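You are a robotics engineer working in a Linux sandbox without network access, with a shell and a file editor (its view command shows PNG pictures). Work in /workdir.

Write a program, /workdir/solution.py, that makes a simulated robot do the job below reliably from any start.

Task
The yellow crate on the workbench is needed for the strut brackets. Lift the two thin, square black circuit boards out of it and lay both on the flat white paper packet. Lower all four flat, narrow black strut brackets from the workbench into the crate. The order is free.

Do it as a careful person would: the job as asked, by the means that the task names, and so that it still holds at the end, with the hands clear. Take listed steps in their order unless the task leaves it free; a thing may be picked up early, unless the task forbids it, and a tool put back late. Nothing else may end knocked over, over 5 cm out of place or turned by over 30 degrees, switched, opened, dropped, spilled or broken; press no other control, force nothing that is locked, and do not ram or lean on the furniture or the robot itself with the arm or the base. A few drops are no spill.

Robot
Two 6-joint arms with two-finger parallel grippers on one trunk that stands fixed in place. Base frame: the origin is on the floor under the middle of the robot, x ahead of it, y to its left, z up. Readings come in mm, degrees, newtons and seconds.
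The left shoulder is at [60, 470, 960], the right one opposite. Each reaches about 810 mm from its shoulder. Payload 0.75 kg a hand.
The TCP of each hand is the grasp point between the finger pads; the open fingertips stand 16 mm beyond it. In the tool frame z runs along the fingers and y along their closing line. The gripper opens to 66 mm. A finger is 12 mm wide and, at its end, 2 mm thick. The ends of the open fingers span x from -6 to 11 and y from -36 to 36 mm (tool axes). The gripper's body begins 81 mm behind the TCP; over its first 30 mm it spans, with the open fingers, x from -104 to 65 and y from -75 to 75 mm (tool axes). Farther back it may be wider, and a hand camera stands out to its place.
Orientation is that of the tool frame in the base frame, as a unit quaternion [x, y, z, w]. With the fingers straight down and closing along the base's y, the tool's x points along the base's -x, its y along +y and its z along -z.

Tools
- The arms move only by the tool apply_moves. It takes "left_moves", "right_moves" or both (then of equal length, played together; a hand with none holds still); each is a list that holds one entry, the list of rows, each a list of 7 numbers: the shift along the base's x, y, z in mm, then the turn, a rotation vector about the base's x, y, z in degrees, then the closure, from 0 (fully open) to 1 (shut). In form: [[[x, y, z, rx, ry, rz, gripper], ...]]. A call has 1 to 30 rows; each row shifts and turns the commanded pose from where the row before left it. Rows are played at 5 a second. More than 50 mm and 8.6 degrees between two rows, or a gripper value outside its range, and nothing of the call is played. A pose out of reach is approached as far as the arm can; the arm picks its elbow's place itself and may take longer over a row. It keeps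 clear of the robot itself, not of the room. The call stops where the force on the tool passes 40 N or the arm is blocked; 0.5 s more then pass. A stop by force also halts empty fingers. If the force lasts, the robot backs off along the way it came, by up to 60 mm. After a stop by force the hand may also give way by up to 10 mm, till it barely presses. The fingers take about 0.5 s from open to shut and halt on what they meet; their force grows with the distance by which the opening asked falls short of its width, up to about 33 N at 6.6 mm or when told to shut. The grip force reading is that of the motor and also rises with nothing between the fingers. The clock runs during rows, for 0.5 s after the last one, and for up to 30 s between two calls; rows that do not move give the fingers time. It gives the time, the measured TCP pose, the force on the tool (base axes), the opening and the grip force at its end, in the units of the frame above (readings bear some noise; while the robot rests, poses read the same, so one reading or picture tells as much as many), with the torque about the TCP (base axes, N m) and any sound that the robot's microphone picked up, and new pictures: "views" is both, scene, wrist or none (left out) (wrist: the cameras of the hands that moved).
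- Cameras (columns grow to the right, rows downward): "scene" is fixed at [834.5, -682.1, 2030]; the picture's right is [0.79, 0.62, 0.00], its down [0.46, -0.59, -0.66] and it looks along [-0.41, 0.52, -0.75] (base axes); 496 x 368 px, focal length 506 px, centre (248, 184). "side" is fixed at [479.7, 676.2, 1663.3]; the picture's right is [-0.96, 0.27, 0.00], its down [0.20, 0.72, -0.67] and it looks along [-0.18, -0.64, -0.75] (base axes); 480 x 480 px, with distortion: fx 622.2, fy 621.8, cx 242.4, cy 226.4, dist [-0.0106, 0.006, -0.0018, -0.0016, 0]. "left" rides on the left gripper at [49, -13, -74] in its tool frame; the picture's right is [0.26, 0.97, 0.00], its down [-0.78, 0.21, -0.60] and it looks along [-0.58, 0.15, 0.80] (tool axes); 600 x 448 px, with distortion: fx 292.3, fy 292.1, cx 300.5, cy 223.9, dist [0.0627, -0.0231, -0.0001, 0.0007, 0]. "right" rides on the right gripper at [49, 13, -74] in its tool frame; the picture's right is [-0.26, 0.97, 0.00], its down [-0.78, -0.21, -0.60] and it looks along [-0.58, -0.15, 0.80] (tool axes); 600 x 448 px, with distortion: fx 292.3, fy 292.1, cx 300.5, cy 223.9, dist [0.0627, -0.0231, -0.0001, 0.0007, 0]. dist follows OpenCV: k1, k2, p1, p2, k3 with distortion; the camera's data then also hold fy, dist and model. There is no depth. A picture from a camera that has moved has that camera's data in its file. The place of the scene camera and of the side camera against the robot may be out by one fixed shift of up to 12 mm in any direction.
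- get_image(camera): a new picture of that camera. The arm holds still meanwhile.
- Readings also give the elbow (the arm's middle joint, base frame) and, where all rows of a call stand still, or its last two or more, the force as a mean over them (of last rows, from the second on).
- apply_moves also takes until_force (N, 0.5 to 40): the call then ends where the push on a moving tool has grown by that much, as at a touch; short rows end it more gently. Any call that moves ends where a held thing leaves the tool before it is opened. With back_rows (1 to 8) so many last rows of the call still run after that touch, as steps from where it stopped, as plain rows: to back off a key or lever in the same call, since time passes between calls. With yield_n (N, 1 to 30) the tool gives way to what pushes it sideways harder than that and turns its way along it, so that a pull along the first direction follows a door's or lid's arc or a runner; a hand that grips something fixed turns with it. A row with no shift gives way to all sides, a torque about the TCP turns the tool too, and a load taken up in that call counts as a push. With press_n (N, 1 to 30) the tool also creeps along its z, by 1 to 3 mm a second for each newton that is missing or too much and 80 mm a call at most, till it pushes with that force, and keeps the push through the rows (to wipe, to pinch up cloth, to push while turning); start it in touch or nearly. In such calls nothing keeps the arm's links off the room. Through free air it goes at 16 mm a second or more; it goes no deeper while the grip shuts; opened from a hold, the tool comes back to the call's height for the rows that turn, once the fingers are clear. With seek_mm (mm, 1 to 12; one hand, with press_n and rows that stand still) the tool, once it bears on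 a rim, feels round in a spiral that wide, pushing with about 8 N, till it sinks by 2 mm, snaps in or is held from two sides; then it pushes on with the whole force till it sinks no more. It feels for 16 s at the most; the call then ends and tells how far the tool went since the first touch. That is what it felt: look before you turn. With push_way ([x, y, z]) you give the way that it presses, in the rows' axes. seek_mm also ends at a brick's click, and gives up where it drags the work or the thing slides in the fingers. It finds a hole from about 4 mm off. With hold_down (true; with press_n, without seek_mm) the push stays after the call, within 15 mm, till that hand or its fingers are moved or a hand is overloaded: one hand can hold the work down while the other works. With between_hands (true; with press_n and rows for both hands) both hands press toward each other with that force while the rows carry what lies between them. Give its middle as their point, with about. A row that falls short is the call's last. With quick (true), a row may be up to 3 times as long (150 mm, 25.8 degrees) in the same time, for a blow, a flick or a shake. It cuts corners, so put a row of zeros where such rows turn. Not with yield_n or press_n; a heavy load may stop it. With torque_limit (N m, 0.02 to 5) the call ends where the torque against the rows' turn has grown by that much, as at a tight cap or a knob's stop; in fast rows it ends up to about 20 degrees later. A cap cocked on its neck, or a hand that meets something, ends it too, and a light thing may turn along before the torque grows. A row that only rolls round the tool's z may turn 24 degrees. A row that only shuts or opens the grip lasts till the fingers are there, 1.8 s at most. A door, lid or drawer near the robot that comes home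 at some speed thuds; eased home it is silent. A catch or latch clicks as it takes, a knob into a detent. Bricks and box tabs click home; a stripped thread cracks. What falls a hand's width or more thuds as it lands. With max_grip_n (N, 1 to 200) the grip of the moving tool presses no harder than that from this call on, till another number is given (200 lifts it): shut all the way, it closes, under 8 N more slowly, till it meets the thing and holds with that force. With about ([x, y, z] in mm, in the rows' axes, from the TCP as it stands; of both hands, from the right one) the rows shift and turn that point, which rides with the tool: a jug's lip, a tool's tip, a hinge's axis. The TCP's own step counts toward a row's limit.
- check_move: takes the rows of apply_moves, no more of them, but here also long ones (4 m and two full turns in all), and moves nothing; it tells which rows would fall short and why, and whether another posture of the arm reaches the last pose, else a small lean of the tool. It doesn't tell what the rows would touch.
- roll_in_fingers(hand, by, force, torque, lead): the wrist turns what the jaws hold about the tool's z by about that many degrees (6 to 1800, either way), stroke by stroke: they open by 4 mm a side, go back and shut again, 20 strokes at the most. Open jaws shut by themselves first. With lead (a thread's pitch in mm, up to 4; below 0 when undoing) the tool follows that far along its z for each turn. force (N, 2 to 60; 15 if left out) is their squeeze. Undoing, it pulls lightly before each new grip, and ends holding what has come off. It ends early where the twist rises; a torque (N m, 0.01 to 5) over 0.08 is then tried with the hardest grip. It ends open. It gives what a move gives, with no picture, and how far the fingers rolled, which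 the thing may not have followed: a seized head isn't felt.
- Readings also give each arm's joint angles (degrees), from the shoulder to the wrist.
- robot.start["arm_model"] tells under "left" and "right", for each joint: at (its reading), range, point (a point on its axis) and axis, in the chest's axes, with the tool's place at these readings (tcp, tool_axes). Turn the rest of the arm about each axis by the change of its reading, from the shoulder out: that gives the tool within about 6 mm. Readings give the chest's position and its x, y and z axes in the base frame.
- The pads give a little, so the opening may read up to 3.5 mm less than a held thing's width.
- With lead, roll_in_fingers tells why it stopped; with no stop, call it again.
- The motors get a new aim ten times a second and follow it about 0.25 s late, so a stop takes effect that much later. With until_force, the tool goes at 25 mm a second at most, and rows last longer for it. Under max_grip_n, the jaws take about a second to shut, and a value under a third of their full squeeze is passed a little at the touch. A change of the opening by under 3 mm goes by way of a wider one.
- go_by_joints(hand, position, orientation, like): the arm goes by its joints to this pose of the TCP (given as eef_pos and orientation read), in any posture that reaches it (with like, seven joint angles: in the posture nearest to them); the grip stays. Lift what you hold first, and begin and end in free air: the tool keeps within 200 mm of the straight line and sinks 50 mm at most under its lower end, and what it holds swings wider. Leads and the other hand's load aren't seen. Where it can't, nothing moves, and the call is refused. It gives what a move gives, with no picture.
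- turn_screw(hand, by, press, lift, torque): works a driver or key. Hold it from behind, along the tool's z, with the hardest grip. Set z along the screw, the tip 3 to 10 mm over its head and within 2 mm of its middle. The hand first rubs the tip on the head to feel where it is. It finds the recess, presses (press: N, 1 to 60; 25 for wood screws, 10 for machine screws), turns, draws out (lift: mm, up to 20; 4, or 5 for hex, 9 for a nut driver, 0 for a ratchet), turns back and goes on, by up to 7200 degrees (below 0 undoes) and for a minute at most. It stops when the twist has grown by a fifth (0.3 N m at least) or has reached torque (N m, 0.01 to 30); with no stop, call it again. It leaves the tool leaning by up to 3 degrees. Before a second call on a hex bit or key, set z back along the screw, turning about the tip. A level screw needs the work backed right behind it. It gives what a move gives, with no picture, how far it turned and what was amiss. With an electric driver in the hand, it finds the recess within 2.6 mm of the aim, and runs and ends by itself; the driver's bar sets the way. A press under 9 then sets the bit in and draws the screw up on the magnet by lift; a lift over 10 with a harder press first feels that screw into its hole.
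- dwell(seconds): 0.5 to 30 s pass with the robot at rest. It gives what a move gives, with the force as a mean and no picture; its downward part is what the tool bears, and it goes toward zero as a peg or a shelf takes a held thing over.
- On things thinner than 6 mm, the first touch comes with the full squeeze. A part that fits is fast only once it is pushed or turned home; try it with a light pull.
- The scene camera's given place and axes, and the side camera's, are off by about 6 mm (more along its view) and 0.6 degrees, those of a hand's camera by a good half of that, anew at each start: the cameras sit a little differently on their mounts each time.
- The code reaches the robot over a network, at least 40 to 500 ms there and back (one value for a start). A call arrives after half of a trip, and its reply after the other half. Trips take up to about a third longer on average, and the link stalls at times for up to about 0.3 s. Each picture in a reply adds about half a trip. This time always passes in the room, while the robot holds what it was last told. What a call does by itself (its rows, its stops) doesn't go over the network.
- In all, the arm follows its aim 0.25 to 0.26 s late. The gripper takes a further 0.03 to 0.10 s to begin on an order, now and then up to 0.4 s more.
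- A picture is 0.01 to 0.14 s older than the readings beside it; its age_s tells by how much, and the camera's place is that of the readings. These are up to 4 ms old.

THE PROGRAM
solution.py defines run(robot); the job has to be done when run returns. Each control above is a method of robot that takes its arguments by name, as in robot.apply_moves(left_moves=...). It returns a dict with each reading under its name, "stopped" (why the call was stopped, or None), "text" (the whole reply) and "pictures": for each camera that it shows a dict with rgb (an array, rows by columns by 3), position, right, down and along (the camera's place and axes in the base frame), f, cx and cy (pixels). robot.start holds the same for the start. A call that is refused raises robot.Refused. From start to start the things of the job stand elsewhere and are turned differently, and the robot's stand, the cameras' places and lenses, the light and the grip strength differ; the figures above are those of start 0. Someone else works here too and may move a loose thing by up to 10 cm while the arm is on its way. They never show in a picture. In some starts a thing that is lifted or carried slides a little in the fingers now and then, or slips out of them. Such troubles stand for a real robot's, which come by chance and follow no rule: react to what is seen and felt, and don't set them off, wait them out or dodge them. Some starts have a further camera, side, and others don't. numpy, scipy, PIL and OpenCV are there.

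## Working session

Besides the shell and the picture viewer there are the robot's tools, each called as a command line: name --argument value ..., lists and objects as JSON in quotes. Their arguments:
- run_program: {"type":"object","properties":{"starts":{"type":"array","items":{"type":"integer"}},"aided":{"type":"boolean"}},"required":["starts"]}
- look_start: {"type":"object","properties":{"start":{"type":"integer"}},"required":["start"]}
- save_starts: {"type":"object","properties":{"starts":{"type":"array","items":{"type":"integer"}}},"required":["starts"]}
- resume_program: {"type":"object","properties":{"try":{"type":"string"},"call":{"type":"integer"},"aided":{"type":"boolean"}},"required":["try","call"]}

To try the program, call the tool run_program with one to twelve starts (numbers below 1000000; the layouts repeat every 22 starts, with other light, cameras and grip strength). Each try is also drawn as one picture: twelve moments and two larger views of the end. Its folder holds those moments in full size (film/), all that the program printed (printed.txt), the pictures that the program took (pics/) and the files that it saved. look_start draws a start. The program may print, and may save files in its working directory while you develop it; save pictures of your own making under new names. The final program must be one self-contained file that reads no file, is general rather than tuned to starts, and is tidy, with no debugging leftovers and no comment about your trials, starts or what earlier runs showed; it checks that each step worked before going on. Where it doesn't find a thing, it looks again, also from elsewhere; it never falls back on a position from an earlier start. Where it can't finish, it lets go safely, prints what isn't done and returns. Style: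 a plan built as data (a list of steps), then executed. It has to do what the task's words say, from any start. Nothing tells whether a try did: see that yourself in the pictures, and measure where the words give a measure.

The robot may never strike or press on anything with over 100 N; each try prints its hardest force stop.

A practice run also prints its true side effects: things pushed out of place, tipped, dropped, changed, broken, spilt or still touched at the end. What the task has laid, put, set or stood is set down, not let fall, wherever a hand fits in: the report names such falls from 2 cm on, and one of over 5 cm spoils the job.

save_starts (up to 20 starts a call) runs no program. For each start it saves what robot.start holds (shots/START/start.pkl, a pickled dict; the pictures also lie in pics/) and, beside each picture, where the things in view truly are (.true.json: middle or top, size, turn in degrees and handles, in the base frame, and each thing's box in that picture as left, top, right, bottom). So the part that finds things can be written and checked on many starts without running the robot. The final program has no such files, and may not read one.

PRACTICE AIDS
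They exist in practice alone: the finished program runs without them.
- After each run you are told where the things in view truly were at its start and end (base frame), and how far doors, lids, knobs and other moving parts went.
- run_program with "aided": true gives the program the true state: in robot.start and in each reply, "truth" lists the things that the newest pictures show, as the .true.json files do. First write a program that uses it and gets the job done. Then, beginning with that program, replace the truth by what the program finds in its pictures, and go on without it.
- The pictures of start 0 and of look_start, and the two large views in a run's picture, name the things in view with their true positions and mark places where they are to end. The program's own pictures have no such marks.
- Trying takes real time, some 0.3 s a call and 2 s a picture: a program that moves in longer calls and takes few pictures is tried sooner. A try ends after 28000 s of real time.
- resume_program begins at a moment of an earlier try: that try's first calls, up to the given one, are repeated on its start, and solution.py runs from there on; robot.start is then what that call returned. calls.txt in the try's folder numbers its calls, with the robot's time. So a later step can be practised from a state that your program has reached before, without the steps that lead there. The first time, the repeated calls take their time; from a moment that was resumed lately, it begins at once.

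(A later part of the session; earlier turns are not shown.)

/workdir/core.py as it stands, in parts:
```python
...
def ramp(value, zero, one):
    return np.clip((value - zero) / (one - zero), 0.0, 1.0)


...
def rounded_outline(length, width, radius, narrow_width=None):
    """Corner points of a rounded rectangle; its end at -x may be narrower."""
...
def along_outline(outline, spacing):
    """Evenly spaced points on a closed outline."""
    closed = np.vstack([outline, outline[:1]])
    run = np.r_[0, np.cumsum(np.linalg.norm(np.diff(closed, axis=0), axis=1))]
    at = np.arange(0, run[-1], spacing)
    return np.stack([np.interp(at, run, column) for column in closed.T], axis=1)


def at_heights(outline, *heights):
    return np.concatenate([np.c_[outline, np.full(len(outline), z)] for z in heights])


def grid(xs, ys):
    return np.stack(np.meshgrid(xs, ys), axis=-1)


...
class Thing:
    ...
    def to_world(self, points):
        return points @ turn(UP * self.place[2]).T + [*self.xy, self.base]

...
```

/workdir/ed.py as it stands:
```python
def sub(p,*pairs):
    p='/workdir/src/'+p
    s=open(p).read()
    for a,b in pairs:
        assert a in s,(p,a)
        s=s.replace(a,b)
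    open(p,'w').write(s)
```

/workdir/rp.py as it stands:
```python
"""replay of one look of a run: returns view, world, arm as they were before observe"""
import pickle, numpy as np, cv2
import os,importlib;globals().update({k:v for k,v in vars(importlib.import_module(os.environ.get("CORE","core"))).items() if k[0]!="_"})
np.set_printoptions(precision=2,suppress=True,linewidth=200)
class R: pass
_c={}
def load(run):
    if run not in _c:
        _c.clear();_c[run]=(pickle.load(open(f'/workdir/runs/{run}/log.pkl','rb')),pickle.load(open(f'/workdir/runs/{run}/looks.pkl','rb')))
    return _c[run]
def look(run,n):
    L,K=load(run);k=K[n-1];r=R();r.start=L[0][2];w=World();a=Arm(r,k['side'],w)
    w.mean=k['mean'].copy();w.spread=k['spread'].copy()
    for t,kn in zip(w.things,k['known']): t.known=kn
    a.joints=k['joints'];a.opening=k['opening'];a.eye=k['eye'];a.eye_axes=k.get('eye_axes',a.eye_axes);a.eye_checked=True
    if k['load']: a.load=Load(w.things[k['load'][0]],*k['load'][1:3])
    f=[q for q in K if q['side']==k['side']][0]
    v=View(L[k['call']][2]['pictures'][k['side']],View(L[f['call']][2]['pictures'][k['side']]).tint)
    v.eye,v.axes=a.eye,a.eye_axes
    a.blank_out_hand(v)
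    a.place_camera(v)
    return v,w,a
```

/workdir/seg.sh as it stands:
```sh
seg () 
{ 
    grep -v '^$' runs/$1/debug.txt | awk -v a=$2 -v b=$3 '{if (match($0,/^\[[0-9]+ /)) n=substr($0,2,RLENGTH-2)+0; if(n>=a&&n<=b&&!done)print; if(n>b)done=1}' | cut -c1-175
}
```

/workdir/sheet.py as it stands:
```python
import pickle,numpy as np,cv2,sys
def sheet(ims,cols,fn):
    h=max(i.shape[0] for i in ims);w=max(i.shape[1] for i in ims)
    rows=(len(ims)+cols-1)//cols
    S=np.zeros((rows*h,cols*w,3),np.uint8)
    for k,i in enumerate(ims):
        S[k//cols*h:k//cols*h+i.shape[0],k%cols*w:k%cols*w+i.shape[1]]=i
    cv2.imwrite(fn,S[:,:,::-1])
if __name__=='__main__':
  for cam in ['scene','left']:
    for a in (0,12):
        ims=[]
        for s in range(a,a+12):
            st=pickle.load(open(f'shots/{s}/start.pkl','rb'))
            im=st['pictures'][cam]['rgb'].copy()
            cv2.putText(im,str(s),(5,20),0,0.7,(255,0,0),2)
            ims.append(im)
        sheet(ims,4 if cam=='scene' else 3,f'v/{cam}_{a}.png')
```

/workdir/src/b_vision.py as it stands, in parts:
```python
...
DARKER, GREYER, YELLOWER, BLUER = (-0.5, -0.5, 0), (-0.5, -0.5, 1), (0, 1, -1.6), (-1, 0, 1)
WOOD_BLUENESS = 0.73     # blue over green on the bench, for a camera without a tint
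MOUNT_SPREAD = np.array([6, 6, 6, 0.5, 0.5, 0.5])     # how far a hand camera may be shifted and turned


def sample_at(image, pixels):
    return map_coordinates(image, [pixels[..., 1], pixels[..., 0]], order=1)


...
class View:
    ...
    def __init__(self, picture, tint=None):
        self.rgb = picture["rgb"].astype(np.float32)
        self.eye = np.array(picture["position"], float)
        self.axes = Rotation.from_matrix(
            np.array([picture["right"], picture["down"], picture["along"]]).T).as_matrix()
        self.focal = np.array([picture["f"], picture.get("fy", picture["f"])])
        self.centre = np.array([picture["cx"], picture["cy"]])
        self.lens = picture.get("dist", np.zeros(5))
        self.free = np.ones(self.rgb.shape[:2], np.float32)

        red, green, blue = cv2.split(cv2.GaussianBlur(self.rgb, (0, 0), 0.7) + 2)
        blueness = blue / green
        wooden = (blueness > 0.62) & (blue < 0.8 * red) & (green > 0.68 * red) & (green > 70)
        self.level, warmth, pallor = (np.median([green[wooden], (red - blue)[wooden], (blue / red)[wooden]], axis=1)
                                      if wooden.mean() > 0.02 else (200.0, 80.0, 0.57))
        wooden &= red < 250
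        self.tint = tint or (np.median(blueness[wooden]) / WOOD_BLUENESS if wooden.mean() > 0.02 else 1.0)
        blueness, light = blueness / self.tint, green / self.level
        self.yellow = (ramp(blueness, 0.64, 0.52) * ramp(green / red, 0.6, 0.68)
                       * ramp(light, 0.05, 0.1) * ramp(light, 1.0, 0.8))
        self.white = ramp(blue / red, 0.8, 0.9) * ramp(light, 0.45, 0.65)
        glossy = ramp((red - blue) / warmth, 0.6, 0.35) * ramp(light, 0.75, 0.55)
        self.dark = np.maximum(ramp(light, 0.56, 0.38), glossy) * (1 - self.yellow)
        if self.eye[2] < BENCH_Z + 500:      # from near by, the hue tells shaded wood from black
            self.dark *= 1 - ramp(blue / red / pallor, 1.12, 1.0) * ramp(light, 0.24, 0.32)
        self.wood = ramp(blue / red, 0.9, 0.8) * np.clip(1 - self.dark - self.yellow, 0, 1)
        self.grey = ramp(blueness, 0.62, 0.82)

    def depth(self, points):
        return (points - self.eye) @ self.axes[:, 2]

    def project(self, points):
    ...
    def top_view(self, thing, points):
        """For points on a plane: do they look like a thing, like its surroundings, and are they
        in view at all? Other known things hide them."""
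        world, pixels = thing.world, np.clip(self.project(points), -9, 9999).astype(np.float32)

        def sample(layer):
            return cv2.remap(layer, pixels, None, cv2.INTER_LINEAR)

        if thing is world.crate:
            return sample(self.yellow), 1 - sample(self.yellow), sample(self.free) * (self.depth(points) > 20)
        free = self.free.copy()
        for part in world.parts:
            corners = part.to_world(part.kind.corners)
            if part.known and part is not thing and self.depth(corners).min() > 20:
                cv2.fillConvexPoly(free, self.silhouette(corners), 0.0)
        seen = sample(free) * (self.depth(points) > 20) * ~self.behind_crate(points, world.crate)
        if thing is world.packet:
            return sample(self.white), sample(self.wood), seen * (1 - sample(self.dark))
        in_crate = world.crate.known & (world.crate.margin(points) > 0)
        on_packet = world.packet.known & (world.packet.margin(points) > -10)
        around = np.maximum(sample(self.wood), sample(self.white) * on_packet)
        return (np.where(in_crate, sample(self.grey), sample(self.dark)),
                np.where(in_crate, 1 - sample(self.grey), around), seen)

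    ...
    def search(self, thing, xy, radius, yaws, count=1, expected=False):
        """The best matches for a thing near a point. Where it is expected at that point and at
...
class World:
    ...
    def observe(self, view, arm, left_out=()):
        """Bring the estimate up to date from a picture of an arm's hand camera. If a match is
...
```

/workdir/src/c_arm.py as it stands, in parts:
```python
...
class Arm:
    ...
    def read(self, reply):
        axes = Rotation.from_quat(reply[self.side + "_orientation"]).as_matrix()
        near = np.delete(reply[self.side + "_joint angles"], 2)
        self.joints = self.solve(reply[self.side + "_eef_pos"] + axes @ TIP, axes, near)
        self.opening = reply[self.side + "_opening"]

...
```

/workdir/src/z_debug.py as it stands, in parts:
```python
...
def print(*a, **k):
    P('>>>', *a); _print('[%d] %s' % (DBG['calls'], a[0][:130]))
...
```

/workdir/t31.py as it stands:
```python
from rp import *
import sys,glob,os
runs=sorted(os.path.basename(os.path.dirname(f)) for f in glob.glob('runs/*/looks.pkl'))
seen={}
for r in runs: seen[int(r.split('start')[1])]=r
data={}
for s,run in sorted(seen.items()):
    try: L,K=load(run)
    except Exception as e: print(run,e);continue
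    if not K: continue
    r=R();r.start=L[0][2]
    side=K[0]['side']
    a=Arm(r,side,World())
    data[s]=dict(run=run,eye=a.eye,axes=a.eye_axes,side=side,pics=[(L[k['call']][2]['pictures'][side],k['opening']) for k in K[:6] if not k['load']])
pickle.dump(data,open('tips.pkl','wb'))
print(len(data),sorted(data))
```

```bash
cd /workdir && source seg.sh; seg 032_start73 44 75 | cut -c1-170; echo; seg 032_start77 48 75 | cut -c1-170; grep -h "left the tool" runs/*/printed.txt | cut -c1-90 | sort | uniq -c | sort -rn | head -30
```

```text
[44 84s] look 12 [360 -22 991   1  10   3] skkskksk cr0.91/0.41 bo0.82/1.00 br0.79/0.48
[45 87s]   move 5 [362.2 -21.5 947.3   1.4   6.8   0.1] off [ 0.9  0.8  1.6  0.2  0.2 -0.2] lead [ 0.4 -0.6 -0.1]
[46 87s] look 13 [363 -21 949   2   7   0] kkkskkkk bo0.82/1.00
[47 90s]   move 2 [362.5 -21.9 933.3   1.5   6.8   0.1] off [-0.7  0.4  2.5 -0.1  0.1  0.1] lead [ 0.7 -0.7 -0.2]
[48 91s]   settled [ 0.   1.8 14.5 -0.2  0.8  1.3] lead [-2.  -0.5 -0.2]
[49 91s] look 14 [363 -20 920   1   7   1] kkkskkkk bo0.88/0.64
[49 91s]   settled [ 0.5  1.7 14.5 -0.1  0.7  1.3] lead [-2.  -0.5 -0.2]
[49 91s]  aim board 3 [362.2 -22.  905.3   1.5   6.8   0.1] cost 3.1
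[51 95s]   touch 0.8 off [1.  0.2 0.8 0.  0.2 0.6] lead [ 1.9 -1.5  0.8] F [1.0, 3.4, 14.2]
[52 98s]   grip 39.2 10.2 [363.8 -23.6 905.9   1.5   6.9   0.3]
[53 101s]   move 7 [363.8 -23.6 995.    1.5   8.7   2.8] off [ 0.3  1.  -8.2  0.2 -0.1 -0.1] lead [ 0.5 -3.1  1.6]
[54 101s]   STOP stopped in row 13 (right hand): the held thing left the tool; the commanded pose is now the measured one None
[54 104s] >>> lay board 2 on the packet: stopped in row 13 (right hand): the held thing left the tool; the commanded pose is now the measured one
[56 107s]   move 4 [ 422.2 -120.3  995.     7.9   11.4    2. ] off [-5.  -2.2  7.5 -0.4  0.5  0.2] lead [-2.  -2.6  1. ]
[57 110s]   move 1 [ 391.3 -138.6 1060.    44.3   -0.7    0. ] off [ 1.3 -0.4 -3.9  0.  -0.3 -0.2] lead [ 0.2 -2.7  1.2]
[58 112s]   opening 66.0 65.6 0.1
[59 112s]   discovered board 3 [ 409.3 -116.8   10. ]
[59 112s] look 15 [ 393 -138 1055   44   -1    0] skksssss cr0.91/0.45 br0.81/0.99 br0.90/0.81 br0.72/1.00 br0.79/0.97
[60 117s]   move 1 [ 411.3 -116.6  995.    99.1    7.7    0. ] off [ 1.1  0.5 -2.5  0.3 -0.6 -0.2] lead [ 0.  -1.3  0.8]
[61 120s]   opening 49.0 48.8 0.0
[62 120s] look 16 [ 411 -116  989   99    8    0] skksksks cr0.96/0.44 bo0.71/0.90 br0.93/0.24 br0.86/0.73
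[63 123s]   move 5 [ 410.7 -116.2  942.6   98.1    7.7    0. ] off [ 1.2  1.1  0.7  0.1 -0.1  0.3] lead [-0.1 -0.9  0.2]
[64 123s] look 17 [ 410 -114  942   98    8    0] kkksksks bo0.63/0.88 br0.89/0.36 br0.82/0.79
[65 126s]   move 2 [ 410.7 -117.   928.6   97.5    7.7    0. ] off [-1.8 -0.1 -4.1 -0.3  0.   0.3] lead [-0.2 -1.6  0.8]
[66 127s]   settled [ 1.3 -1.6 11.8  0.1  0.9 -1.1] lead [-1.3 -1.3  0.7]
[67 127s] look 18 [ 412 -115  912   98    8   -1] kkksksks bo0.57/0.77 br0.90/0.41 br0.69/0.88
[70 132s]   settled [ 1.  -1.  11.   0.3  0.5 -1.1] lead [-1.4 -0.7  0.8]
[70 132s]  aim board 3 [ 410.9 -117.4  900.6   97.8    7.7    0. ] cost 0.3
[72 136s]   touch -1.3 off [-0.8  0.5 -1.3  0.1 -0.4  0.1] lead [ 0.4 -0.9  0.8] F [-9.5, -9.7, 6.7]
[73 138s]   grip 39.6 9.9 [ 413.1 -118.2  899.1   98.1    7.4   -0.1]
[74 143s]   move 16 [ 592.2 -154.7  938.    21.4   20.9    0.6] off [-1.2 -1.6  0.1  0.4 -0.2  0.2] lead [ 0.1 -2.7  0.9]
[75 143s] look 19 [ 591 -157  939   22   20    1] kss-kkkk pa0.82/0.23 bo0.68/0.29

[48 79s]   move 2 [362.9 -21.1 933.1   0.6   4.1  -0.2] off [ 0.1 -0.6  1.4 -0.3 -0.  -0. ] lead [ 0.5 -1.2  0.7]
[50 82s]   settled [ 1.6  0.8 10.4  0.1  0.8  1. ] lead [-0.8 -1.3  0.9]
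[51 82s] look 14 [365 -20 915   1   5   1] kkkskkkk bo0.83/0.96
[53 84s]   settled [ 0.4  2.  16.   0.   0.9  1.4] lead [-0.7 -1.8  1.1]
[53 84s]  aim board 3 [363.3 -20.7 905.1   0.4   4.1  -0.2] cost 3.5
[55 87s]   touch 1.3 off [-0.7  1.4  1.3  0.  -0.3  0.3] lead [ 1.2 -1.7  1. ] F [-6.9, -11.2, 4.7]
[56 90s]   grip 39.4 10.0 [363.3 -19.7 906.5   0.3   3.9  -0. ]
[57 93s]   move 7 [363.3 -19.7 995.    0.3   7.3   4.9] off [-0.3 -1.3 -8.4  0.  -0.5 -0.9] lead [-0.1 -2.4  1.2]
[58 93s]   STOP stopped in row 23 (right hand): the held thing left the tool; the commanded pose is now the measured one None
[58 98s] >>> lay board 2 on the packet: stopped in row 23 (right hand): the held thing left the tool; the commanded pose is now the measured one
[60 101s]   move 5 [ 542.1 -121.7  995.    50.1   20.4   -3.5] off [-2.4 -0.7  2.2  0.4  0.  -0.7] lead [-0.  -2.4  1.2]
[61 103s]   move 1 [ 479.9 -160.  1060.    35.9   12.1    0. ] off [-0.2  2.6 10.3  0.1  0.9  0. ] lead [-1.9 -0.9  0.4]
[62 104s]   opening 66.0 65.9 0.0
[63 104s]   discovered board 3 [ 535.8 -120.8   50. ]
[63 104s] look 15 [ 479 -158 1073   36   13    0] kssssskk pa0.85/0.78 bo0.61/1.00 br0.81/0.18 br0.92/0.52
[64 107s]   move 1 [ 540.6 -116.9  995.    50.4   22.2   -2.3] off [ 0.3  2.8  3.6 -0.2  0.3  0.1] lead [ 0.5 -1.3  0.6]
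[65 110s]   opening 49.0 48.8 0.0
[66 110s] look 16 [ 540 -115  999   50   23   -2] kskskkkk pa0.91/0.53 bo0.73/0.51
[67 112s]   move 5 [ 540.6 -116.3  947.8   49.3   17.8   -1.1] off [-0.  -1.7  3.2 -0.1  0.6 -0.2] lead [ 1.  -1.9  1.2]
[68 112s] look 17 [ 542 -118  952   49   19   -1] kssskkkk pa0.93/0.43 bo0.86/0.68 bo0.73/0.85
[69 114s]   move 2 [ 540.6 -115.8  933.8   49.1   16.4   -0.7] off [-1.3 -0.6 -3.3  0.  -0.2  0.1] lead [ 1.  -2.5  1.4]
[70 115s]   settled [ 0.2 -0.2 12.1  0.   1.1 -0.2] lead [ 1.1 -2.6  1.3]
[71 115s] look 18 [ 541 -116  918   49   15    0] kssskkkk pa0.93/0.29 bo0.85/0.67 bo0.88/0.97
[71 115s]   settled [ 0.5 -0.3 12.1 -0.   1.3  0. ] lead [ 1.1 -2.6  1.3]
[71 115s]  aim board 3 [ 540.4 -115.9  905.8   49.1   13.4   -0.1] cost 0.7
[73 119s]   touch 1.0 off [ 1.2 -0.5  1.  -0.   0.4  0.3] lead [ 1.8 -2.   1.2] F [-6.7, -6.1, 8.7]
[74 121s]   grip 39.4 9.8 [ 543.4 -115.9  906.9   49.    13.9   -0.1]
[75 126s]   move 16 [ 570.1 -117.   938.    60.6   22.2   -3.2] off [ 2.5 -0.1  1.  -0.2  0.2  0.4] lead [-2.2 -0.8  0.4]
      1 lay board 2 on the packet: stopped in row 6 (right hand): the held thing left the tool; th
      1 lay board 2 on the packet: stopped in row 5 (right hand): the held thing left the tool; th
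      1 lay board 2 on the packet: stopped in row 23 (right hand): the held thing left the tool; t
      1 lay board 2 on the packet: stopped in row 15 (right hand): the held thing left the tool; t
      1 lay board 2 on the packet: stopped in row 13 (right hand): the held thing left the tool; t
      1 lay board 1 on the packet: stopped in row 9 (right hand): the held thing left the tool; th
      1 lay board 1 on the packet: stopped in row 4 (right hand): the held thing left the tool; th
      1 lay board 1 on the packet: stopped in row 3 (right hand): the held thing left the tool; th
      1 lay board 1 on the packet: stopped in row 22 (right hand): the held thing left the tool; t
      1 [95] lay board 1 on the packet: stopped in row 3 (right hand): the held thing left the too
      1 [95 202s]   STOP stopped in row 3 (right hand): the held thing left the tool; the commande
      1 [76] lay board 2 on the packet: stopped in row 4 (right hand): the held thing left the too
      1 [69] lay board 2 on the packet: stopped in row 24 (right hand): the held thing left the to
      1 [68] lay board 1 on the packet: stopped in row 1 (right hand): the held thing left the too
      1 [59] lay board 2 on the packet: stopped in row 5 (right hand): the held thing left the too
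      1 [59 102s]   STOP stopped in row 5 (right hand): the held thing left the tool; the commande
      1 [58] lay board 2 on the packet: stopped in row 23 (right hand): the held thing left the to
      1 [55] lay board 2 on the packet: stopped in row 6 (right hand): the held thing left the too
      1 [55 102s]   STOP stopped in row 6 (right hand): the held thing left the tool; the commande
      1 [54] lay board 2 on the packet: stopped in row 13 (right hand): the held thing left the to
      1 [51] lay board 1 on the packet: stopped in row 9 (right hand): the held thing left the too
      1 [47] lay board 1 on the packet: stopped in row 2 (right hand): the held thing left the too
      1 [308] lay board 2 on the packet: stopped in row 13 (right hand): the held thing left the t
      1 [308 641s]   STOP stopped in row 13 (right hand): the held thing left the tool; the comman
      1 [29] lay board 1 on the packet: stopped in row 9 (right hand): the held thing left the too
      1 [29] lay board 1 on the packet: stopped in row 22 (right hand): the held thing left the to
      1 [29 62s]   STOP stopped in row 22 (right hand): the held thing left the tool; the commande
      1 [29 57s]   STOP stopped in row 9 (right hand): the held thing left the tool; the commanded
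      1 [287] lay board 2 on the packet: stopped in row 15 (right hand): the held thing left the t
      1 [287 596s]   STOP stopped in row 15 (right hand): the held thing left the tool; the comman
```

View /workdir/runs/032_start73/film.png

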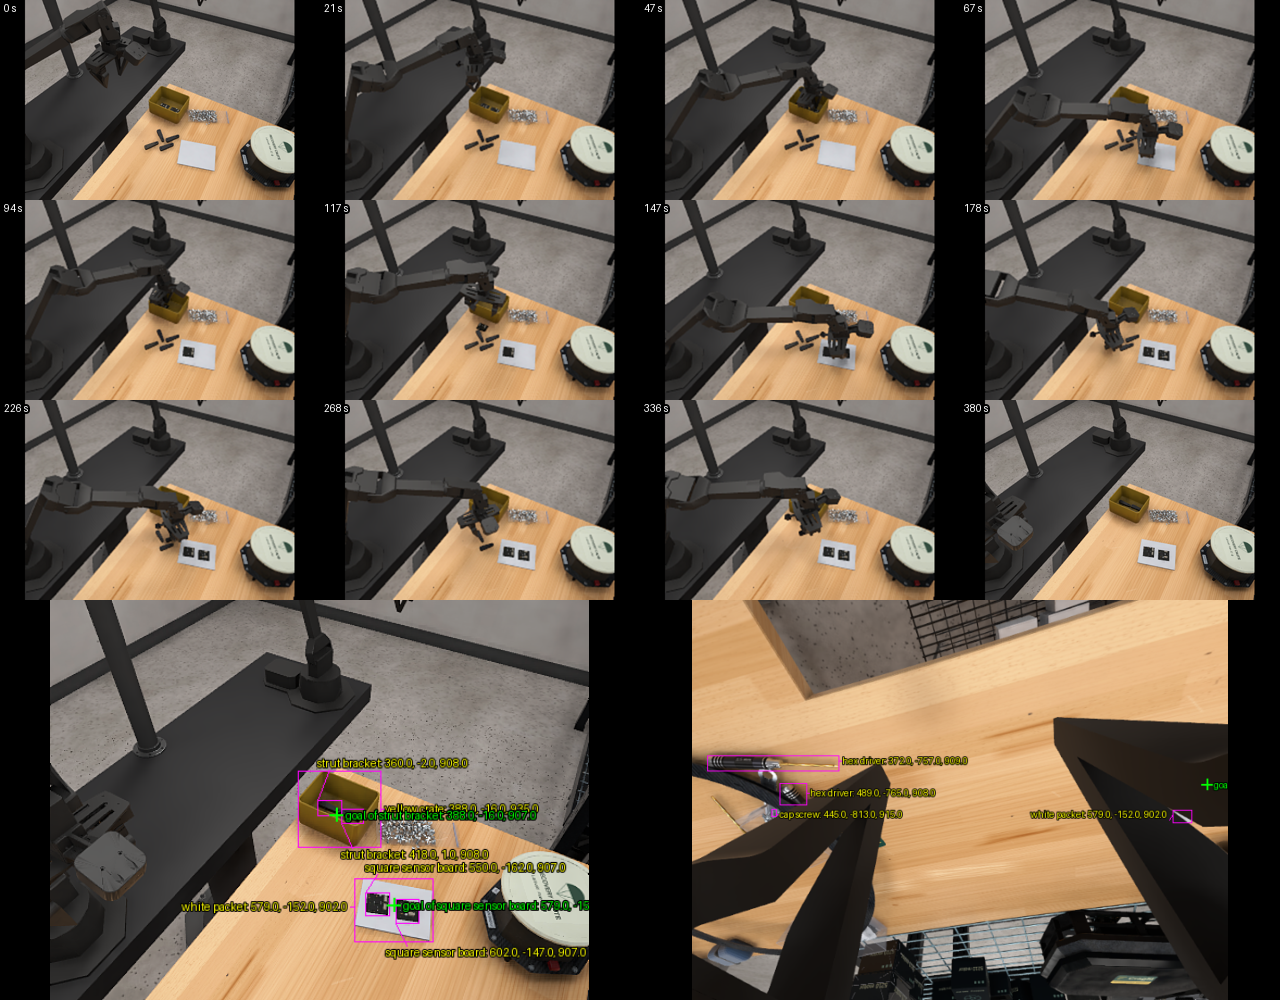

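```bash
cd /workdir && python3 - <<'EOF'
import glob,re
for d in sorted(glob.glob('runs/03[12]_*')):
    L=open(d+'/debug.txt').read().split('\n')
    first=next((i for i,l in enumerate(L) if ' aim ' in l),len(L))
    late=[re.sub(r'\s+',' ',l)[:60] for l in L[first:] if 'discovered' in l or 'distrust' in l]
    t=[float(re.search(r'touch (\S+)',l).group(1)) for l in L if ' touch ' in l]
    c=[float(re.search(r'cost (\S+)',l).group(1)) for l in L if ' aim ' in l]
    print(d[5:],'touch %.1f..%.1f'%(min(t or [0]),max(t or [0])),'cost<=%.0f'%max(c or [0]),late)
EOF
```

```text
031_start57 touch 0.0..0.0 cost<=0 []
031_start58 touch -3.9..1.0 cost<=4 []
031_start59 touch -2.6..1.0 cost<=7 []
031_start60 touch -1.9..1.0 cost<=3 ['[29 50s] discovered board 2 [ 443.2 -164.3 -0. ]', '[74 123s] discovered board 3 [ 537.2 -231.9 20. ]']
031_start61 touch -4.7..6.6 cost<=7 []
031_start62 touch 0.0..0.0 cost<=0 []
031_start64 touch -2.9..8.6 cost<=8 []
031_start65 touch -4.2..2.8 cost<=7 []
031_start66 touch -1.4..1.0 cost<=3 []
031_start67 touch -3.5..1.1 cost<=5 []
031_start68 touch -3.3..1.2 cost<=4 []
031_start74 touch -4.4..8.1 cost<=11 []
032_start57 touch -2.7..2.0 cost<=3 ['[105 196s] discovered packet 1 [ 576.1 -248.1 -60. ]', '[107 201s] discovered crate 0 [389.2 -24.7 0. ]', '[107 201s] discovered bracket 7 [ 469.6 -142.3 -127.5]', '[110 210s] discovered bracket 6 [ 424.8 -154.7 135. ]', '[155 293s] discovered crate 0 [387. -24. -0.]', '[173 326s] discovered crate 0 [384.9 -27.9 0. ]', '[175 330s] discovered bracket 6 [ 424.5 -154.9 -225. ]', '[193 369s] discovered crate 0 [386.2 -18.7 0. ]', '[211 399s] discovered board 3 [ 558.2 -222.1 30. ]']
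032_start62 touch -4.7..0.8 cost<=6 []
032_start69 touch -3.5..0.6 cost<=4 []
032_start70 touch -4.7..0.8 cost<=3 []
032_start71 touch -2.3..8.7 cost<=8 []
032_start72 touch -3.9..1.7 cost<=6 []
032_start73 touch -2.2..0.8 cost<=3 ['[59 112s] discovered board 3 [ 409.3 -116.8 10. ]']
032_start75 touch -2.1..9.0 cost<=7 []
032_start76 touch -2.4..8.7 cost<=8 []
032_start77 touch -3.0..2.3 cost<=5 ['[63 104s] discovered board 3 [ 535.8 -120.8 50. ]']
032_start78 touch -4.2..2.0 cost<=8 []
032_start79 touch -1.8..7.3 cost<=7 []
```

```bash
cd /workdir && source seg.sh; grep -n -E "look|discov|distrust|aim|PLACED" runs/032_start57/debug.txt | cut -d: -f2- | cut -c1-150 | sed -n 1,110p
```

```text
[1 0s]   discovered crate 0 [388. -27.   0.]
[1 0s]   discovered packet 1 [ 580. -249.  -60.]
[1 0s]   discovered bracket 4 [ 418.  -212.  -127.5]
[1 0s]   discovered bracket 5 [ 470.  -188.  -127.5]
[1 0s]   discovered bracket 6 [ 427.  -159.   142.5]
[1 0s]   discovered bracket 7 [ 472.  -144.  -127.5]
[4 7s] look 1 [ 410 -176 1062   17   -2    0] -------- 
[6 12s]   discovered bracket 5 [ 477.  -183.6 -127.5]
[6 12s]   discovered bracket 7 [ 477.  -140.6 -127.5]
[6 12s]   discovered bracket 6 [ 432.  -155.6  142.5]
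[6 12s]   discovered bracket 4 [ 427.  -206.6 -127.5]
[6 12s] look 2 [ 443 -184 1006   62   -6    1] ----ssss 
[8 18s] look 3 [ 547 -269 1033   23    8    0] ----kkkk 
[10 22s]   discovered crate 0 [400.3 -17.5   5. ]
[10 22s]   discovered board 2 [427.  -17.7   0. ]
[10 22s]   discovered board 3 [374.  -19.7   0. ]
[10 22s]   discovered bracket 4 [ 436.  -210.7 -300. ]
[10 22s] look 4 [ 351  -55 1043   27    5    3] s-ssssss br0.54/0.84 br0.82/0.85 br0.82/0.44
[12 28s]   discovered packet 1 [ 581.3 -249.3  -60. ]
[12 28s] look 5 [ 525 -269 1057   23    9    0] kskkkkkk 
[14 32s] look 6 [ 371  -55 1035   53    6    0] skssksss cr0.87/0.70 bo0.75/1.00 bo0.75/1.00 br0.73/0.64 br0.65/0.97 br0.63/0.98
[17 38s] look 7 [366 -22 992   0   9   4] sksskkkk cr0.80/0.44 bo0.59/1.00 bo0.73/0.99
[19 41s] look 8 [366 -24 950  -1   7   0] kksskkkk bo0.45/1.00 bo0.61/0.99
[23 46s] look 9 [368 -23 916  -1   7   1] kkkkkkkk 
[23 46s]  aim board 3 [367.5 -23.4 905.3  -0.8   6.   -0.1] cost 3.2
[29 62s] look 10 [ 563 -222  944   30    8    0] ksk-kkkk pa0.90/0.33
[34 70s]  aim packet 1 [ 562.4 -224.1  906.1   30.3    7.2   -0.1] cost 0.0
[40 78s] look 11 [ 562 -222  997   30   14    0] kkkskkkk bo0.64/0.96
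[40 78s] PLACED 390,-23,0 578,-250,-59 417,-24,0 558,-221,30 416,-211,-298 468,-187,-127 426,-156,139 470,-144,-126
[43 83s] look 12 [ 365  -56 1039   53    6    0] skskksss cr0.80/0.72 bo0.69/1.00 br0.61/0.68 br0.62/0.95 br0.62/0.93
[46 90s] look 13 [412 -17 995   0  18   7] skskksss cr0.91/0.37 bo0.68/1.00 br0.62/0.47 br0.60/0.99 br0.78/0.43
[48 94s] look 14 [413 -23 948   0  13   2] kkskkkkk bo0.67/1.00
[53 100s] look 15 [418 -21 919  -1  12   1] kkskkkkk bo0.62/0.97
[53 100s]  aim board 2 [416.7 -21.9 905.6  -0.3  11.2  -0. ] cost 3.0
[59 115s] look 16 [ 595 -279  942   27   11    0] ks-skkkk pa0.86/0.20 bo0.73/0.80
[63 121s]  aim packet 1 [ 594.5 -275.9  907.5   28.1    9.9   -0.1] cost 0.0
[69 130s] look 17 [ 597 -277  991   28   15   -1] kssskkkk pa0.84/0.46 bo0.69/0.97 bo0.69/0.54
[69 130s] PLACED 390,-20,0 578,-248,-59 594,-276,27 558,-222,30 416,-211,-298 469,-188,-315 427,-156,139 472,-144,-126
[72 136s] look 18 [ 414 -212 1006   61    9    0] k-kkssss br0.44/1.00 br0.72/0.80 br0.76/0.60 br0.64/0.91
[75 140s] look 19 [ 414 -214 1037   36   -4    0] k-kkksss br0.53/1.00 br0.69/0.76 br0.61/0.94
[78 147s] look 20 [ 416 -212  996   54    8    0] k-kkssss br0.54/1.00 br0.59/1.00 br0.78/0.48 br0.69/0.91
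[80 151s] look 21 [ 417 -211  940   54    7    0] k-kkssks br0.61/0.96 br0.83/0.40 br0.91/0.50
[83 155s] look 22 [ 419 -208  916   54    9    0] k-kkskkk br0.58/0.88
[84 157s]  aim bracket 4 [ 417.  -210.   900.7   54.     7.7    0.1] cost 0.0
[90 168s] look 23 [ 367  -54 1033   54    6    0] s-kk-sss cr0.93/0.24 br0.72/0.59 br0.67/0.97 br0.66/0.92
[92 173s] look 24 [416 -36 993   0  16   5] s-kk-kss cr0.85/0.27 br0.59/0.98 br0.68/0.58
[96 181s]  aim crate 0 [419.  -36.5 906.2   0.    8.8  -1.8] cost 0.6
[102 190s] look 25 [420 -41 985   0  14   3] --kkkk-- 
[102 190s] PLACED 389,-23,0 577,-248,-59 593,-276,27 557,-222,29 421,-36,-180 468,-188,-488 425,-157,139 470,-145,-127
[105 196s]   discovered packet 1 [ 576.1 -248.1  -60. ]
[105 196s] look 26 [ 523 -271 1066   23    8    0] -ssskk-- bo0.66/1.00 bo0.67/1.00
[107 201s]   discovered crate 0 [389.2 -24.7   0. ]
[107 201s]   discovered bracket 7 [ 469.6 -142.3 -127.5]
[107 201s] look 27 [ 354  -64 1067   54    7    0] skkkks-s br0.66/1.00
[110 210s]   discovered bracket 6 [ 424.8 -154.7  135. ]
[110 210s] look 28 [ 467 -189  990   53    9    0] ksssksss pa0.62/0.48 bo0.67/0.94 bo0.65/0.86 br0.76/1.00 br0.84/0.67
[112 214s] look 29 [ 468 -191  946   52   10    0] kksskssk bo0.74/0.52 bo0.73/0.42 br0.73/0.92 br0.75/0.93
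[115 218s] look 30 [ 468 -191  915   52   11    0] kkkkkssk br0.72/0.75 br0.59/0.59
[118 224s]  aim bracket 5 [ 466.3 -191.2  900.9   51.3    9.9    0.4] cost 0.2
[124 235s] look 31 [ 365  -52 1036   53    7    0] skkkk-ss cr0.90/0.27 br0.68/0.97 br0.68/0.95
[126 239s] look 32 [364 -13 992   0  10   7] skkkk-sk cr0.54/0.26 br0.80/0.47
[129 245s]  aim crate 0 [365.8  -9.9 907.8  -0.5   7.2   2.8] cost 0.9
[135 254s] look 33 [366 -10 991  -1   9   7] skkkkssk cr0.91/0.32 br0.77/0.99 br0.50/0.41
[135 254s] PLACED 391,-23,0 577,-250,-59 593,-279,27 557,-224,29 421,-37,-179 371,-9,-540 401,-135,-40 472,-146,-126
[138 260s] look 34 [ 472 -148  997   53    7    0] kskskkks pa0.44/0.51 bo0.56/1.00 br0.72/1.00
[140 263s] look 35 [ 473 -145  945   53    8    0] kkkskkss bo0.65/0.69 br0.62/0.18 br0.76/0.97
[143 267s] look 36 [ 473 -145  913   53    9    0] kkkskkss bo0.73/0.36 br0.58/0.47 br0.73/0.80
[143 267s]  aim bracket 7 [ 472.  -145.8  900.7   52.8    7.7    0.1] cost 0.0
[149 279s] look 37 [ 369  -58 1036   53    6    1] skkkkss- cr0.88/0.25 br0.66/0.78 br0.69/1.00
[151 283s] look 38 [360 -40 995   0   8  -1] -kkkkkk- 
[153 287s] look 39 [ 276   28 1064   53   17    0] -kkkkkk- 
[155 293s]   discovered crate 0 [387. -24.  -0.]
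[158 298s] look 40 [ 363  -57 1034   54    6    0] skkkkss- cr0.74/0.21 br0.66/0.72 br0.58/1.00
[160 303s] look 41 [357 -40 995   1   7   0] skkkksk- cr0.54/0.23 br0.77/0.97
[163 309s]  aim crate 0 [358.3 -40.3 909.3   0.5   2.5  -7.1] cost 2.4
[170 320s] look 42 [359 -40 997   1   7  -1] -kkkkkkk 
[170 320s] PLACED 390,-23,0 577,-250,-59 593,-279,27 558,-225,29 417,-37,-179 367,-10,-539 426,-158,-220 357,-41,-180
[173 326s]   discovered crate 0 [384.9 -27.9   0. ]
[173 326s] look 43 [ 355  -62 1066   54    6    0] skkkks-s br0.60/1.00 br0.63/0.90
[175 330s]   discovered bracket 6 [ 424.5 -154.9 -225. ]
[175 330s] look 44 [ 409 -175 1062   41   -1    0] kkkkkksk 
[178 339s] look 45 [ 425 -156  988  -39    9   -1] kkkkkksk br0.62/1.00
[180 342s] look 46 [ 424 -156  944  -40    9    0] kkkkkksk br0.71/0.98
[183 346s] look 47 [ 427 -157  913  -40    9    1] kkkkkksk br0.71/0.92
[183 346s]  aim bracket 6 [ 426.1 -158.8  900.8  -39.9    8.8   -0.2] cost 0.7
[189 362s] look 48 [ 367  -58 1037   53    6    0] skkkks-s cr0.90/0.23 br0.65/0.77 br0.71/0.65
[191 366s] look 49 [418 -20 993  20  16   5] kkkkks-k br0.59/0.20
[193 369s]   discovered crate 0 [386.2 -18.7   0. ]
[193 369s] look 50 [ 277   27 1065   54   17   -1] skkkks-k br0.59/0.63
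[195 373s] look 51 [ 374  -56 1035   53    6    1] skkkks-s cr0.91/0.26 br0.62/0.84 br0.72/0.56
[197 376s] look 52 [419 -14 992  16  18   5] skkskk-k cr0.89/0.27 bo0.64/0.47
[200 383s]  aim crate 0 [423.4 -10.  910.   15.6  15.8   3.1] cost 2.6
[206 391s] look 53 [424  -8 993  15  20   6] kkkksksk br0.56/0.75 br0.85/0.73
[206 391s] PLACED 391,-23,0 577,-250,-59 593,-278,27 560,-228,30 423,-36,-182 367,-1,-538 423,-9,-164 348,-41,-179
[209 396s] look 54 [ 432 -172 1100   39    7    0] kkk-kssk br0.43/0.92 br0.63/0.63
[211 399s]   discovered board 3 [ 558.2 -222.1   30. ]
[211 399s] look 55 [ 543 -264 1017   24    7    0] kssskkkk pa0.78/0.74 bo0.68/1.00
[213 404s] look 56 [ 358  -73 1074   53    7    0] skksksss cr0.72/0.83 bo0.54/0.59 br0.58/0.92 br0.53/0.89 br0.67/0.81
```

```bash
cd /workdir && cat sh.py; python3 sh.py 032_start57 1 3 9 18 25 38 39 42 49
```

```text
import sys,cv2,glob
from sheet import sheet
d=sys.argv[1];ns=[int(x) for x in sys.argv[2:]]
ims=[cv2.imread(f'runs/{d}/o{n:03d}.jpg')[:,:,::-1] for n in ns]
if len(ims)>4: ims=[cv2.resize(i,(450,336),interpolation=cv2.INTER_AREA) for i in ims]
sheet(ims,3 if len(ims)>4 else 2,'v/s.png')
```

View /workdir/v/s.png

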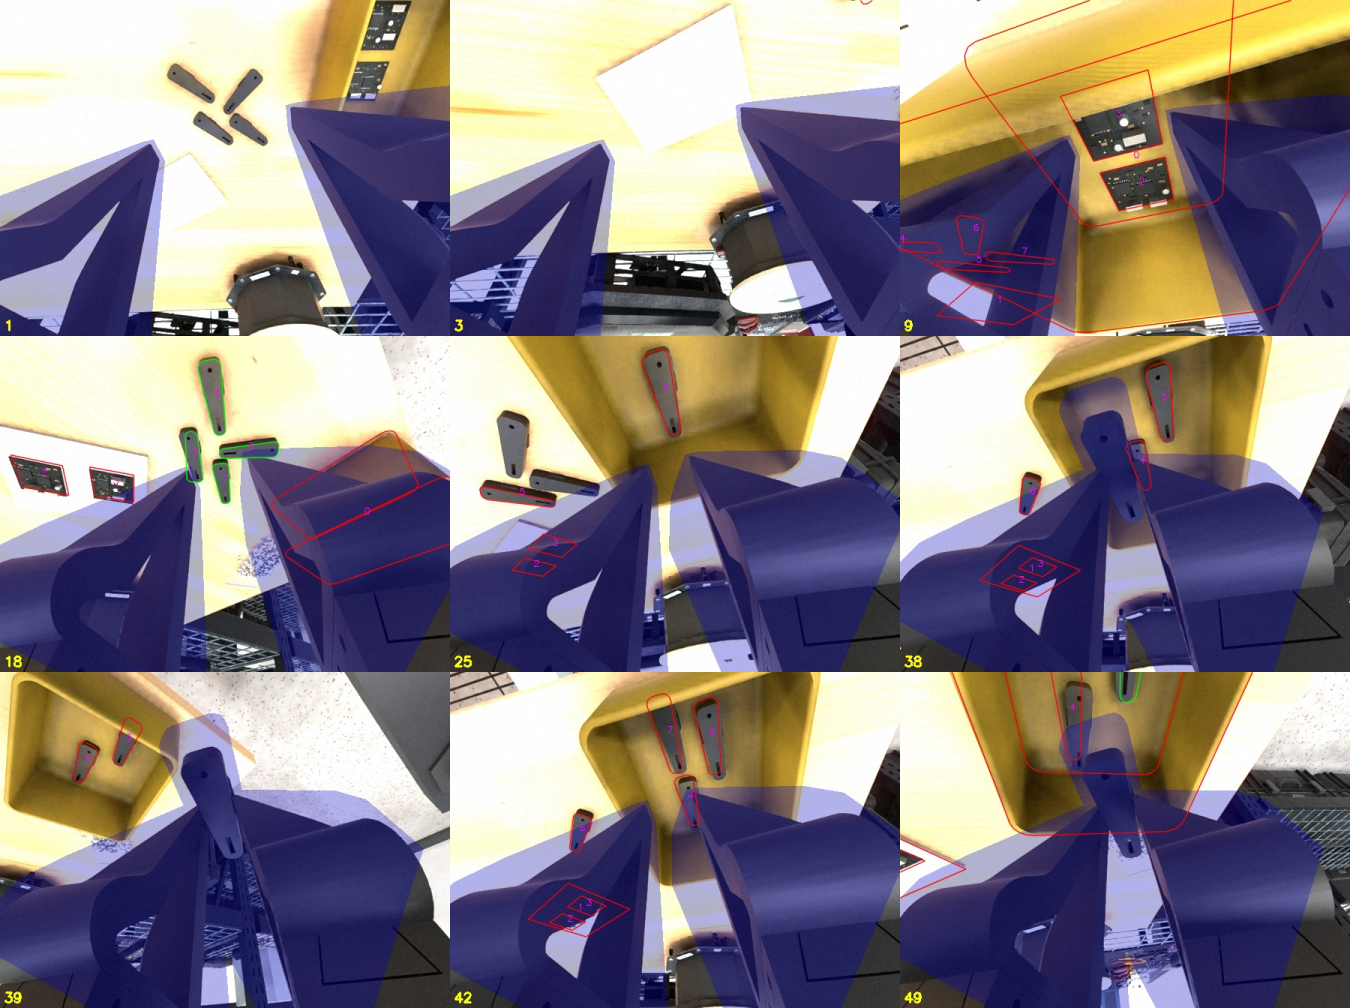

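```bash
cd /workdir && python3 t31.py >/dev/null && cat > t35.py <<'EOF'
from rp import *
D=pickle.load(open('tips.pkl','rb'))
rows=[]
for s,d in D.items():
    L,K=load(d['run'])
    res=[]
    for n in (1,2,3,4):
        v,w,a=look(d['run'],n)
        k=K[min(6,len(K)-1)];w.mean[:24]=k['mean'][:24]
        pk=w.packet
        inner=pk.to_world(at_heights(grid(np.linspace(-40,40,9),np.linspace(-25,25,9)).reshape(-1,2),4.7))
        outer=pk.to_world(at_heights(along_outline(rounded_outline(190,160,0),6),0))
        o=[]
        for pts in (inner,outer):
            px=v.project(pts);ok=(sample_at(v.free,px)>0.99)&(v.depth(pts)>20)
            o.append(np.median([sample_at(v.rgb[...,c],px[ok]) for c in range(3)],axis=1) if ok.sum()>20 else None)
        res.append((o,v.level,v.tint))
    o=res[2][0]
    if o[0] is not None and o[1] is not None: rows.append((o[1][2],s,o[0].astype(int),o[1].astype(int),[int(r[1]) for r in res],'%.2f'%res[0][2]))
for r in sorted(rows,key=lambda r:r[0]): print(*r[1:])
EOF
python3 t35.py 2>/dev/null
```

```text
49 [159 160 167] [182 136  89] [139, 153, 138, 150] 0.97
2 [196 194 196] [211 155  98] [158, 145, 157, 180] 0.94
27 [172 182 188] [197 155 105] [164, 181, 162, 187] 0.97
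62 [208 201 202] [229 166 107] [178, 180, 167, 186] 0.93
0 [178 179 186] [206 157 108] [162, 160, 155, 178] 0.98
23 [187 188 189] [214 163 109] [169, 162, 158, 179] 0.95
26 [200 197 201] [235 171 110] [166, 163, 173, 171] 0.96
55 [186 198 210] [199 161 112] [176, 167, 157, 173] 1.01
24 [200 207 218] [220 169 112] [167, 163, 169, 181] 0.99
61 [187 193 193] [216 169 113] [171, 164, 164, 172] 0.93
13 [217 197 195] [244 169 113] [194, 187, 174, 176] 0.94
50 [202 199 204] [224 168 114] [176, 157, 166, 160] 0.95
14 [188 196 202] [206 168 115] [167, 166, 164, 179] 0.98
10 [159 174 185] [194 162 116] [162, 147, 157, 171] 1.00
66 [178 187 199] [209 166 117] [195, 185, 167, 168] 1.00
56 [183 196 212] [207 165 120] [166, 171, 164, 177] 1.03
28 [184 195 212] [208 166 120] [173, 157, 162, 154] 1.03
17 [175 178 186] [199 166 121] [170, 164, 166, 186] 1.02
47 [192 207 224] [215 174 121] [182, 162, 171, 184] 1.02
79 [161 183 210] [183 157 122] [168, 160, 157, 170] 1.09
73 [171 190 207] [198 166 122] [170, 155, 162, 173] 1.03
45 [187 193 214] [212 166 123] [165, 172, 164, 192] 1.05
63 [211 216 220] [234 184 123] [191, 174, 189, 206] 0.99
64 [200 218 235] [227 181 124] [189, 188, 183, 192] 1.04
48 [219 223 226] [243 189 125] [197, 197, 188, 205] 0.96
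22 [183 192 203] [218 175 126] [189, 181, 170, 204] 1.00
65 [189 198 206] [224 180 126] [174, 169, 175, 172] 0.99
34 [220 218 211] [250 197 127] [188, 181, 196, 178] 0.93
70 [201 211 220] [222 182 129] [210, 204, 186, 221] 1.03
60 [173 180 196] [212 172 129] [166, 169, 170, 171] 1.04
11 [219 215 226] [253 188 129] [180, 171, 184, 196] 0.98
12 [202 215 230] [225 180 130] [181, 169, 180, 184] 1.02
72 [201 209 224] [232 185 132] [187, 168, 180, 183] 1.01
18 [207 210 224] [239 185 132] [198, 185, 184, 204] 1.01
46 [253 253 253] [254 205 133] [220, 198, 210, 203] 0.98
16 [200 213 219] [234 191 133] [183, 190, 187, 198] 0.97
15 [217 219 227] [248 193 133] [183, 178, 189, 203] 0.98
78 [200 211 222] [225 188 135] [192, 178, 189, 210] 1.03
25 [227 233 236] [241 194 135] [188, 175, 195, 187] 0.97
71 [244 241 235] [254 207 135] [211, 178, 208, 199] 0.93
67 [208 213 229] [244 188 135] [176, 167, 185, 187] 1.02
6 [227 229 232] [241 193 135] [183, 189, 183, 192] 0.99
69 [230 236 248] [252 196 136] [210, 216, 196, 211] 0.99
77 [220 228 245] [238 191 138] [200, 173, 185, 194] 1.02
76 [212 214 217] [245 201 139] [194, 191, 191, 206] 0.97
7 [195 216 235] [226 191 139] [179, 174, 185, 178] 1.02
41 [210 220 234] [226 187 141] [217, 197, 193, 216] 1.06
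19 [220 225 234] [238 195 141] [204, 178, 196, 202] 1.05
74 [227 235 241] [249 198 142] [169, 184, 192, 180] 0.99
54 [178 196 218] [217 184 142] [180, 177, 182, 185] 1.07
3 [238 250 252] [252 207 143] [186, 192, 206, 208] 0.99
59 [202 218 229] [247 203 144] [202, 206, 197, 205] 0.99
21 [215 223 235] [250 201 144] [191, 193, 197, 184] 0.99
58 [240 240 246] [254 209 146] [210, 199, 202, 204] 0.99
52 [244 247 250] [254 213 151] [206, 187, 208, 200] 0.95
29 [206 221 239] [230 198 151] [206, 177, 192, 219] 1.06
68 [229 254 254] [252 218 152] [230, 227, 226, 225] 1.02
5 [254 254 254] [254 235 156] [216, 200, 234, 232] 0.96
1 [217 234 249] [248 210 156] [218, 217, 212, 218] 1.04
51 [227 244 254] [253 220 162] [232, 207, 209, 231] 1.04
8 [242 251 254] [253 217 164] [203, 198, 214, 205] 1.05
9 [234 253 254] [254 219 166] [219, 197, 216, 202] 1.06
75 [239 248 253] [254 236 180] [235, 194, 234, 211] 1.04
53 [251 254 254] [254 245 185] [209, 208, 237, 212] 1.04
57 [254 254 254] [254 254 215] [154, 244, 254, 216] 1.15
```

```bash
cd /workdir && cp core.py core_v5.py && python3 - <<'EOF'
from ed import sub
sub('b_vision.py',('''        blueness = blue / green
        wooden = (blueness''','''        self.glare = ramp(np.minimum(blue, green), 244, 252)
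        overexposed = (green > 250) & (self.glare < 0.5)     # on wood, blue tells what has been cut off
        green = np.where(overexposed, np.maximum(green, blue / WOOD_BLUENESS), green)
        red = np.where(overexposed, green / WOOD_GREENNESS, red)
        blueness = blue / green
        wooden = (blueness'''),
('''        wooden &= red < 250
''','''        wooden &= (red < 250) & (green > 0.6 * self.level)
'''),
('''        self.wood = ramp(blue / red, 0.9, 0.8) * np.clip(1 - self.dark - self.yellow, 0, 1)
''','''        self.wood = ramp(blue / red, 0.9, 0.8) * np.clip(1 - self.dark - self.yellow, 0, 1)
'''),
('''WOOD_BLUENESS = 0.73     # blue over green on the bench, for a camera without a tint
''','''WOOD_BLUENESS = 0.73     # blue over green on the bench, for a camera without a tint
WOOD_GREENNESS = 0.8     # green over red
'''),
('''            return sample(self.white), sample(self.wood), seen * (1 - sample(self.dark))
''','''            return sample(self.white), sample(np.maximum(self.wood, self.glare / 2)), seen * (1 - sample(self.dark))
'''),
('''np.maximum(sample(self.wood), sample(self.white) * on_packet)''','''np.maximum(sample(np.maximum(self.wood, self.glare)), sample(self.white) * on_packet)'''))
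EOF
python3 mk.py
cat > t36.py <<'EOF'
"""exposure regression: python3 t36.py target_blue runs..  (0: as taken)"""
from rp import *
import sys,collections
target=float(sys.argv[1]);tot=collections.Counter()
for run in sys.argv[2:]:
    L,K=load(run);side=K[0]['side'];pics=[L[k['call']][2]['pictures'][side] for k in K]
    if target:
        px=pics[2]['rgb'][20:140].reshape(-1,3).astype(float);wd=px[(px[:,2]<0.8*px[:,0])&(px[:,1]>90)]
        g=target/np.median(wd[:,2])
        for p in pics: p['rgb']=np.clip(p['rgb']*g,0,254).astype(np.uint8)
    c=collections.Counter()
    for n in range(1,len(K)):
        if n>8 and n%2: continue
        v,w,a=look(run,n);before=[t.known for t in w.things]
        if n<=4:
            for t in w.things: t.known=False
        ref=K[n]['mean'][:24].reshape(8,3) if n>4 else K[6]['mean'][:24].reshape(8,3)
        w.observe(v,a,a.held)
        for i,t in enumerate(w.things):
            nm=t.kind.name[:2]
            c[('see ' if n>4 else 'find ')+nm]+=t.in_sight
            if n>4 and before[i] and not t.known: c['LOST '+nm]+=1
            if t.in_sight and not t.heaped and min(np.linalg.norm(t.xy-ref[j,:2]) for j,q in enumerate(w.things) if q.kind is t.kind)>(25 if n<=4 else 6): c['OFF '+nm]+=1
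    tot+=c
    print(run[4:],'tint %.2f level %d'%(v.tint,v.level),{k:x for k,x in c.items() if k[0] in 'LO'},end='; ')
print('\nTOTAL',target,dict(sorted(tot.items())))
EOF
R="032_start69 032_start70 032_start72 032_start79 032_start62 032_start78"
(for t in 0 215; do CORE=core_v5 python3 t36.py $t $R | tail -1; done; CORE=core_v5 python3 t36.py 0 032_start57 | tail -1) > v/a.txt 2>&1 &
(for t in 0 215; do python3 t36.py $t $R ; done;  python3 t36.py 0 032_start57) > v/b.txt 2>&1; wait; cat v/a.txt; echo; cat v/b.txt
```

```text
TOTAL 0.0 {'find bo': 12, 'find br': 59, 'find cr': 6, 'find pa': 13, 'see bo': 133, 'see br': 207, 'see cr': 66, 'see pa': 35}
TOTAL 215.0 {'LOST bo': 7, 'LOST br': 59, 'LOST cr': 35, 'LOST pa': 17, 'OFF br': 4, 'find bo': 8, 'find br': 29, 'find cr': 4, 'find pa': 1, 'see bo': 77, 'see br': 95, 'see cr': 31, 'see pa': 6}
TOTAL 0.0 {'LOST bo': 1, 'LOST cr': 2, 'LOST pa': 1, 'find bo': 2, 'find br': 6, 'find cr': 1, 'see bo': 16, 'see br': 35, 'see cr': 9, 'see pa': 6}

start69 tint 0.99 level 211 {}; start70 tint 1.03 level 208 {}; start72 tint 1.01 level 174 {}; start79 tint 1.09 level 165 {}; start62 tint 0.93 level 171 {}; start78 tint 1.03 level 188 {}; 
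TOTAL 0.0 {'find bo': 12, 'find br': 59, 'find cr': 6, 'find pa': 13, 'see bo': 133, 'see br': 207, 'see cr': 66, 'see pa': 35}
start69 tint 1.00 level 298 {'LOST cr': 1, 'LOST br': 1}; start70 tint 1.00 level 298 {'LOST br': 3}; start72 tint 1.00 level 282 {}; start79 tint 1.07 level 294 {}; start62 tint 1.00 level 287 {'LOST br': 1, 'LOST cr': 1}; start78 tint 1.00 level 284 {'LOST bo': 1}; 
TOTAL 215.0 {'LOST bo': 1, 'LOST br': 5, 'LOST cr': 2, 'find bo': 12, 'find br': 52, 'find cr': 6, 'find pa': 12, 'see bo': 131, 'see br': 197, 'see cr': 63, 'see pa': 34}
start57 tint 1.00 level 289 {'OFF br': 1}; 
TOTAL 0.0 {'OFF br': 1, 'find bo': 2, 'find br': 9, 'find cr': 1, 'find pa': 2, 'see bo': 20, 'see br': 46, 'see cr': 10, 'see pa': 9}
```

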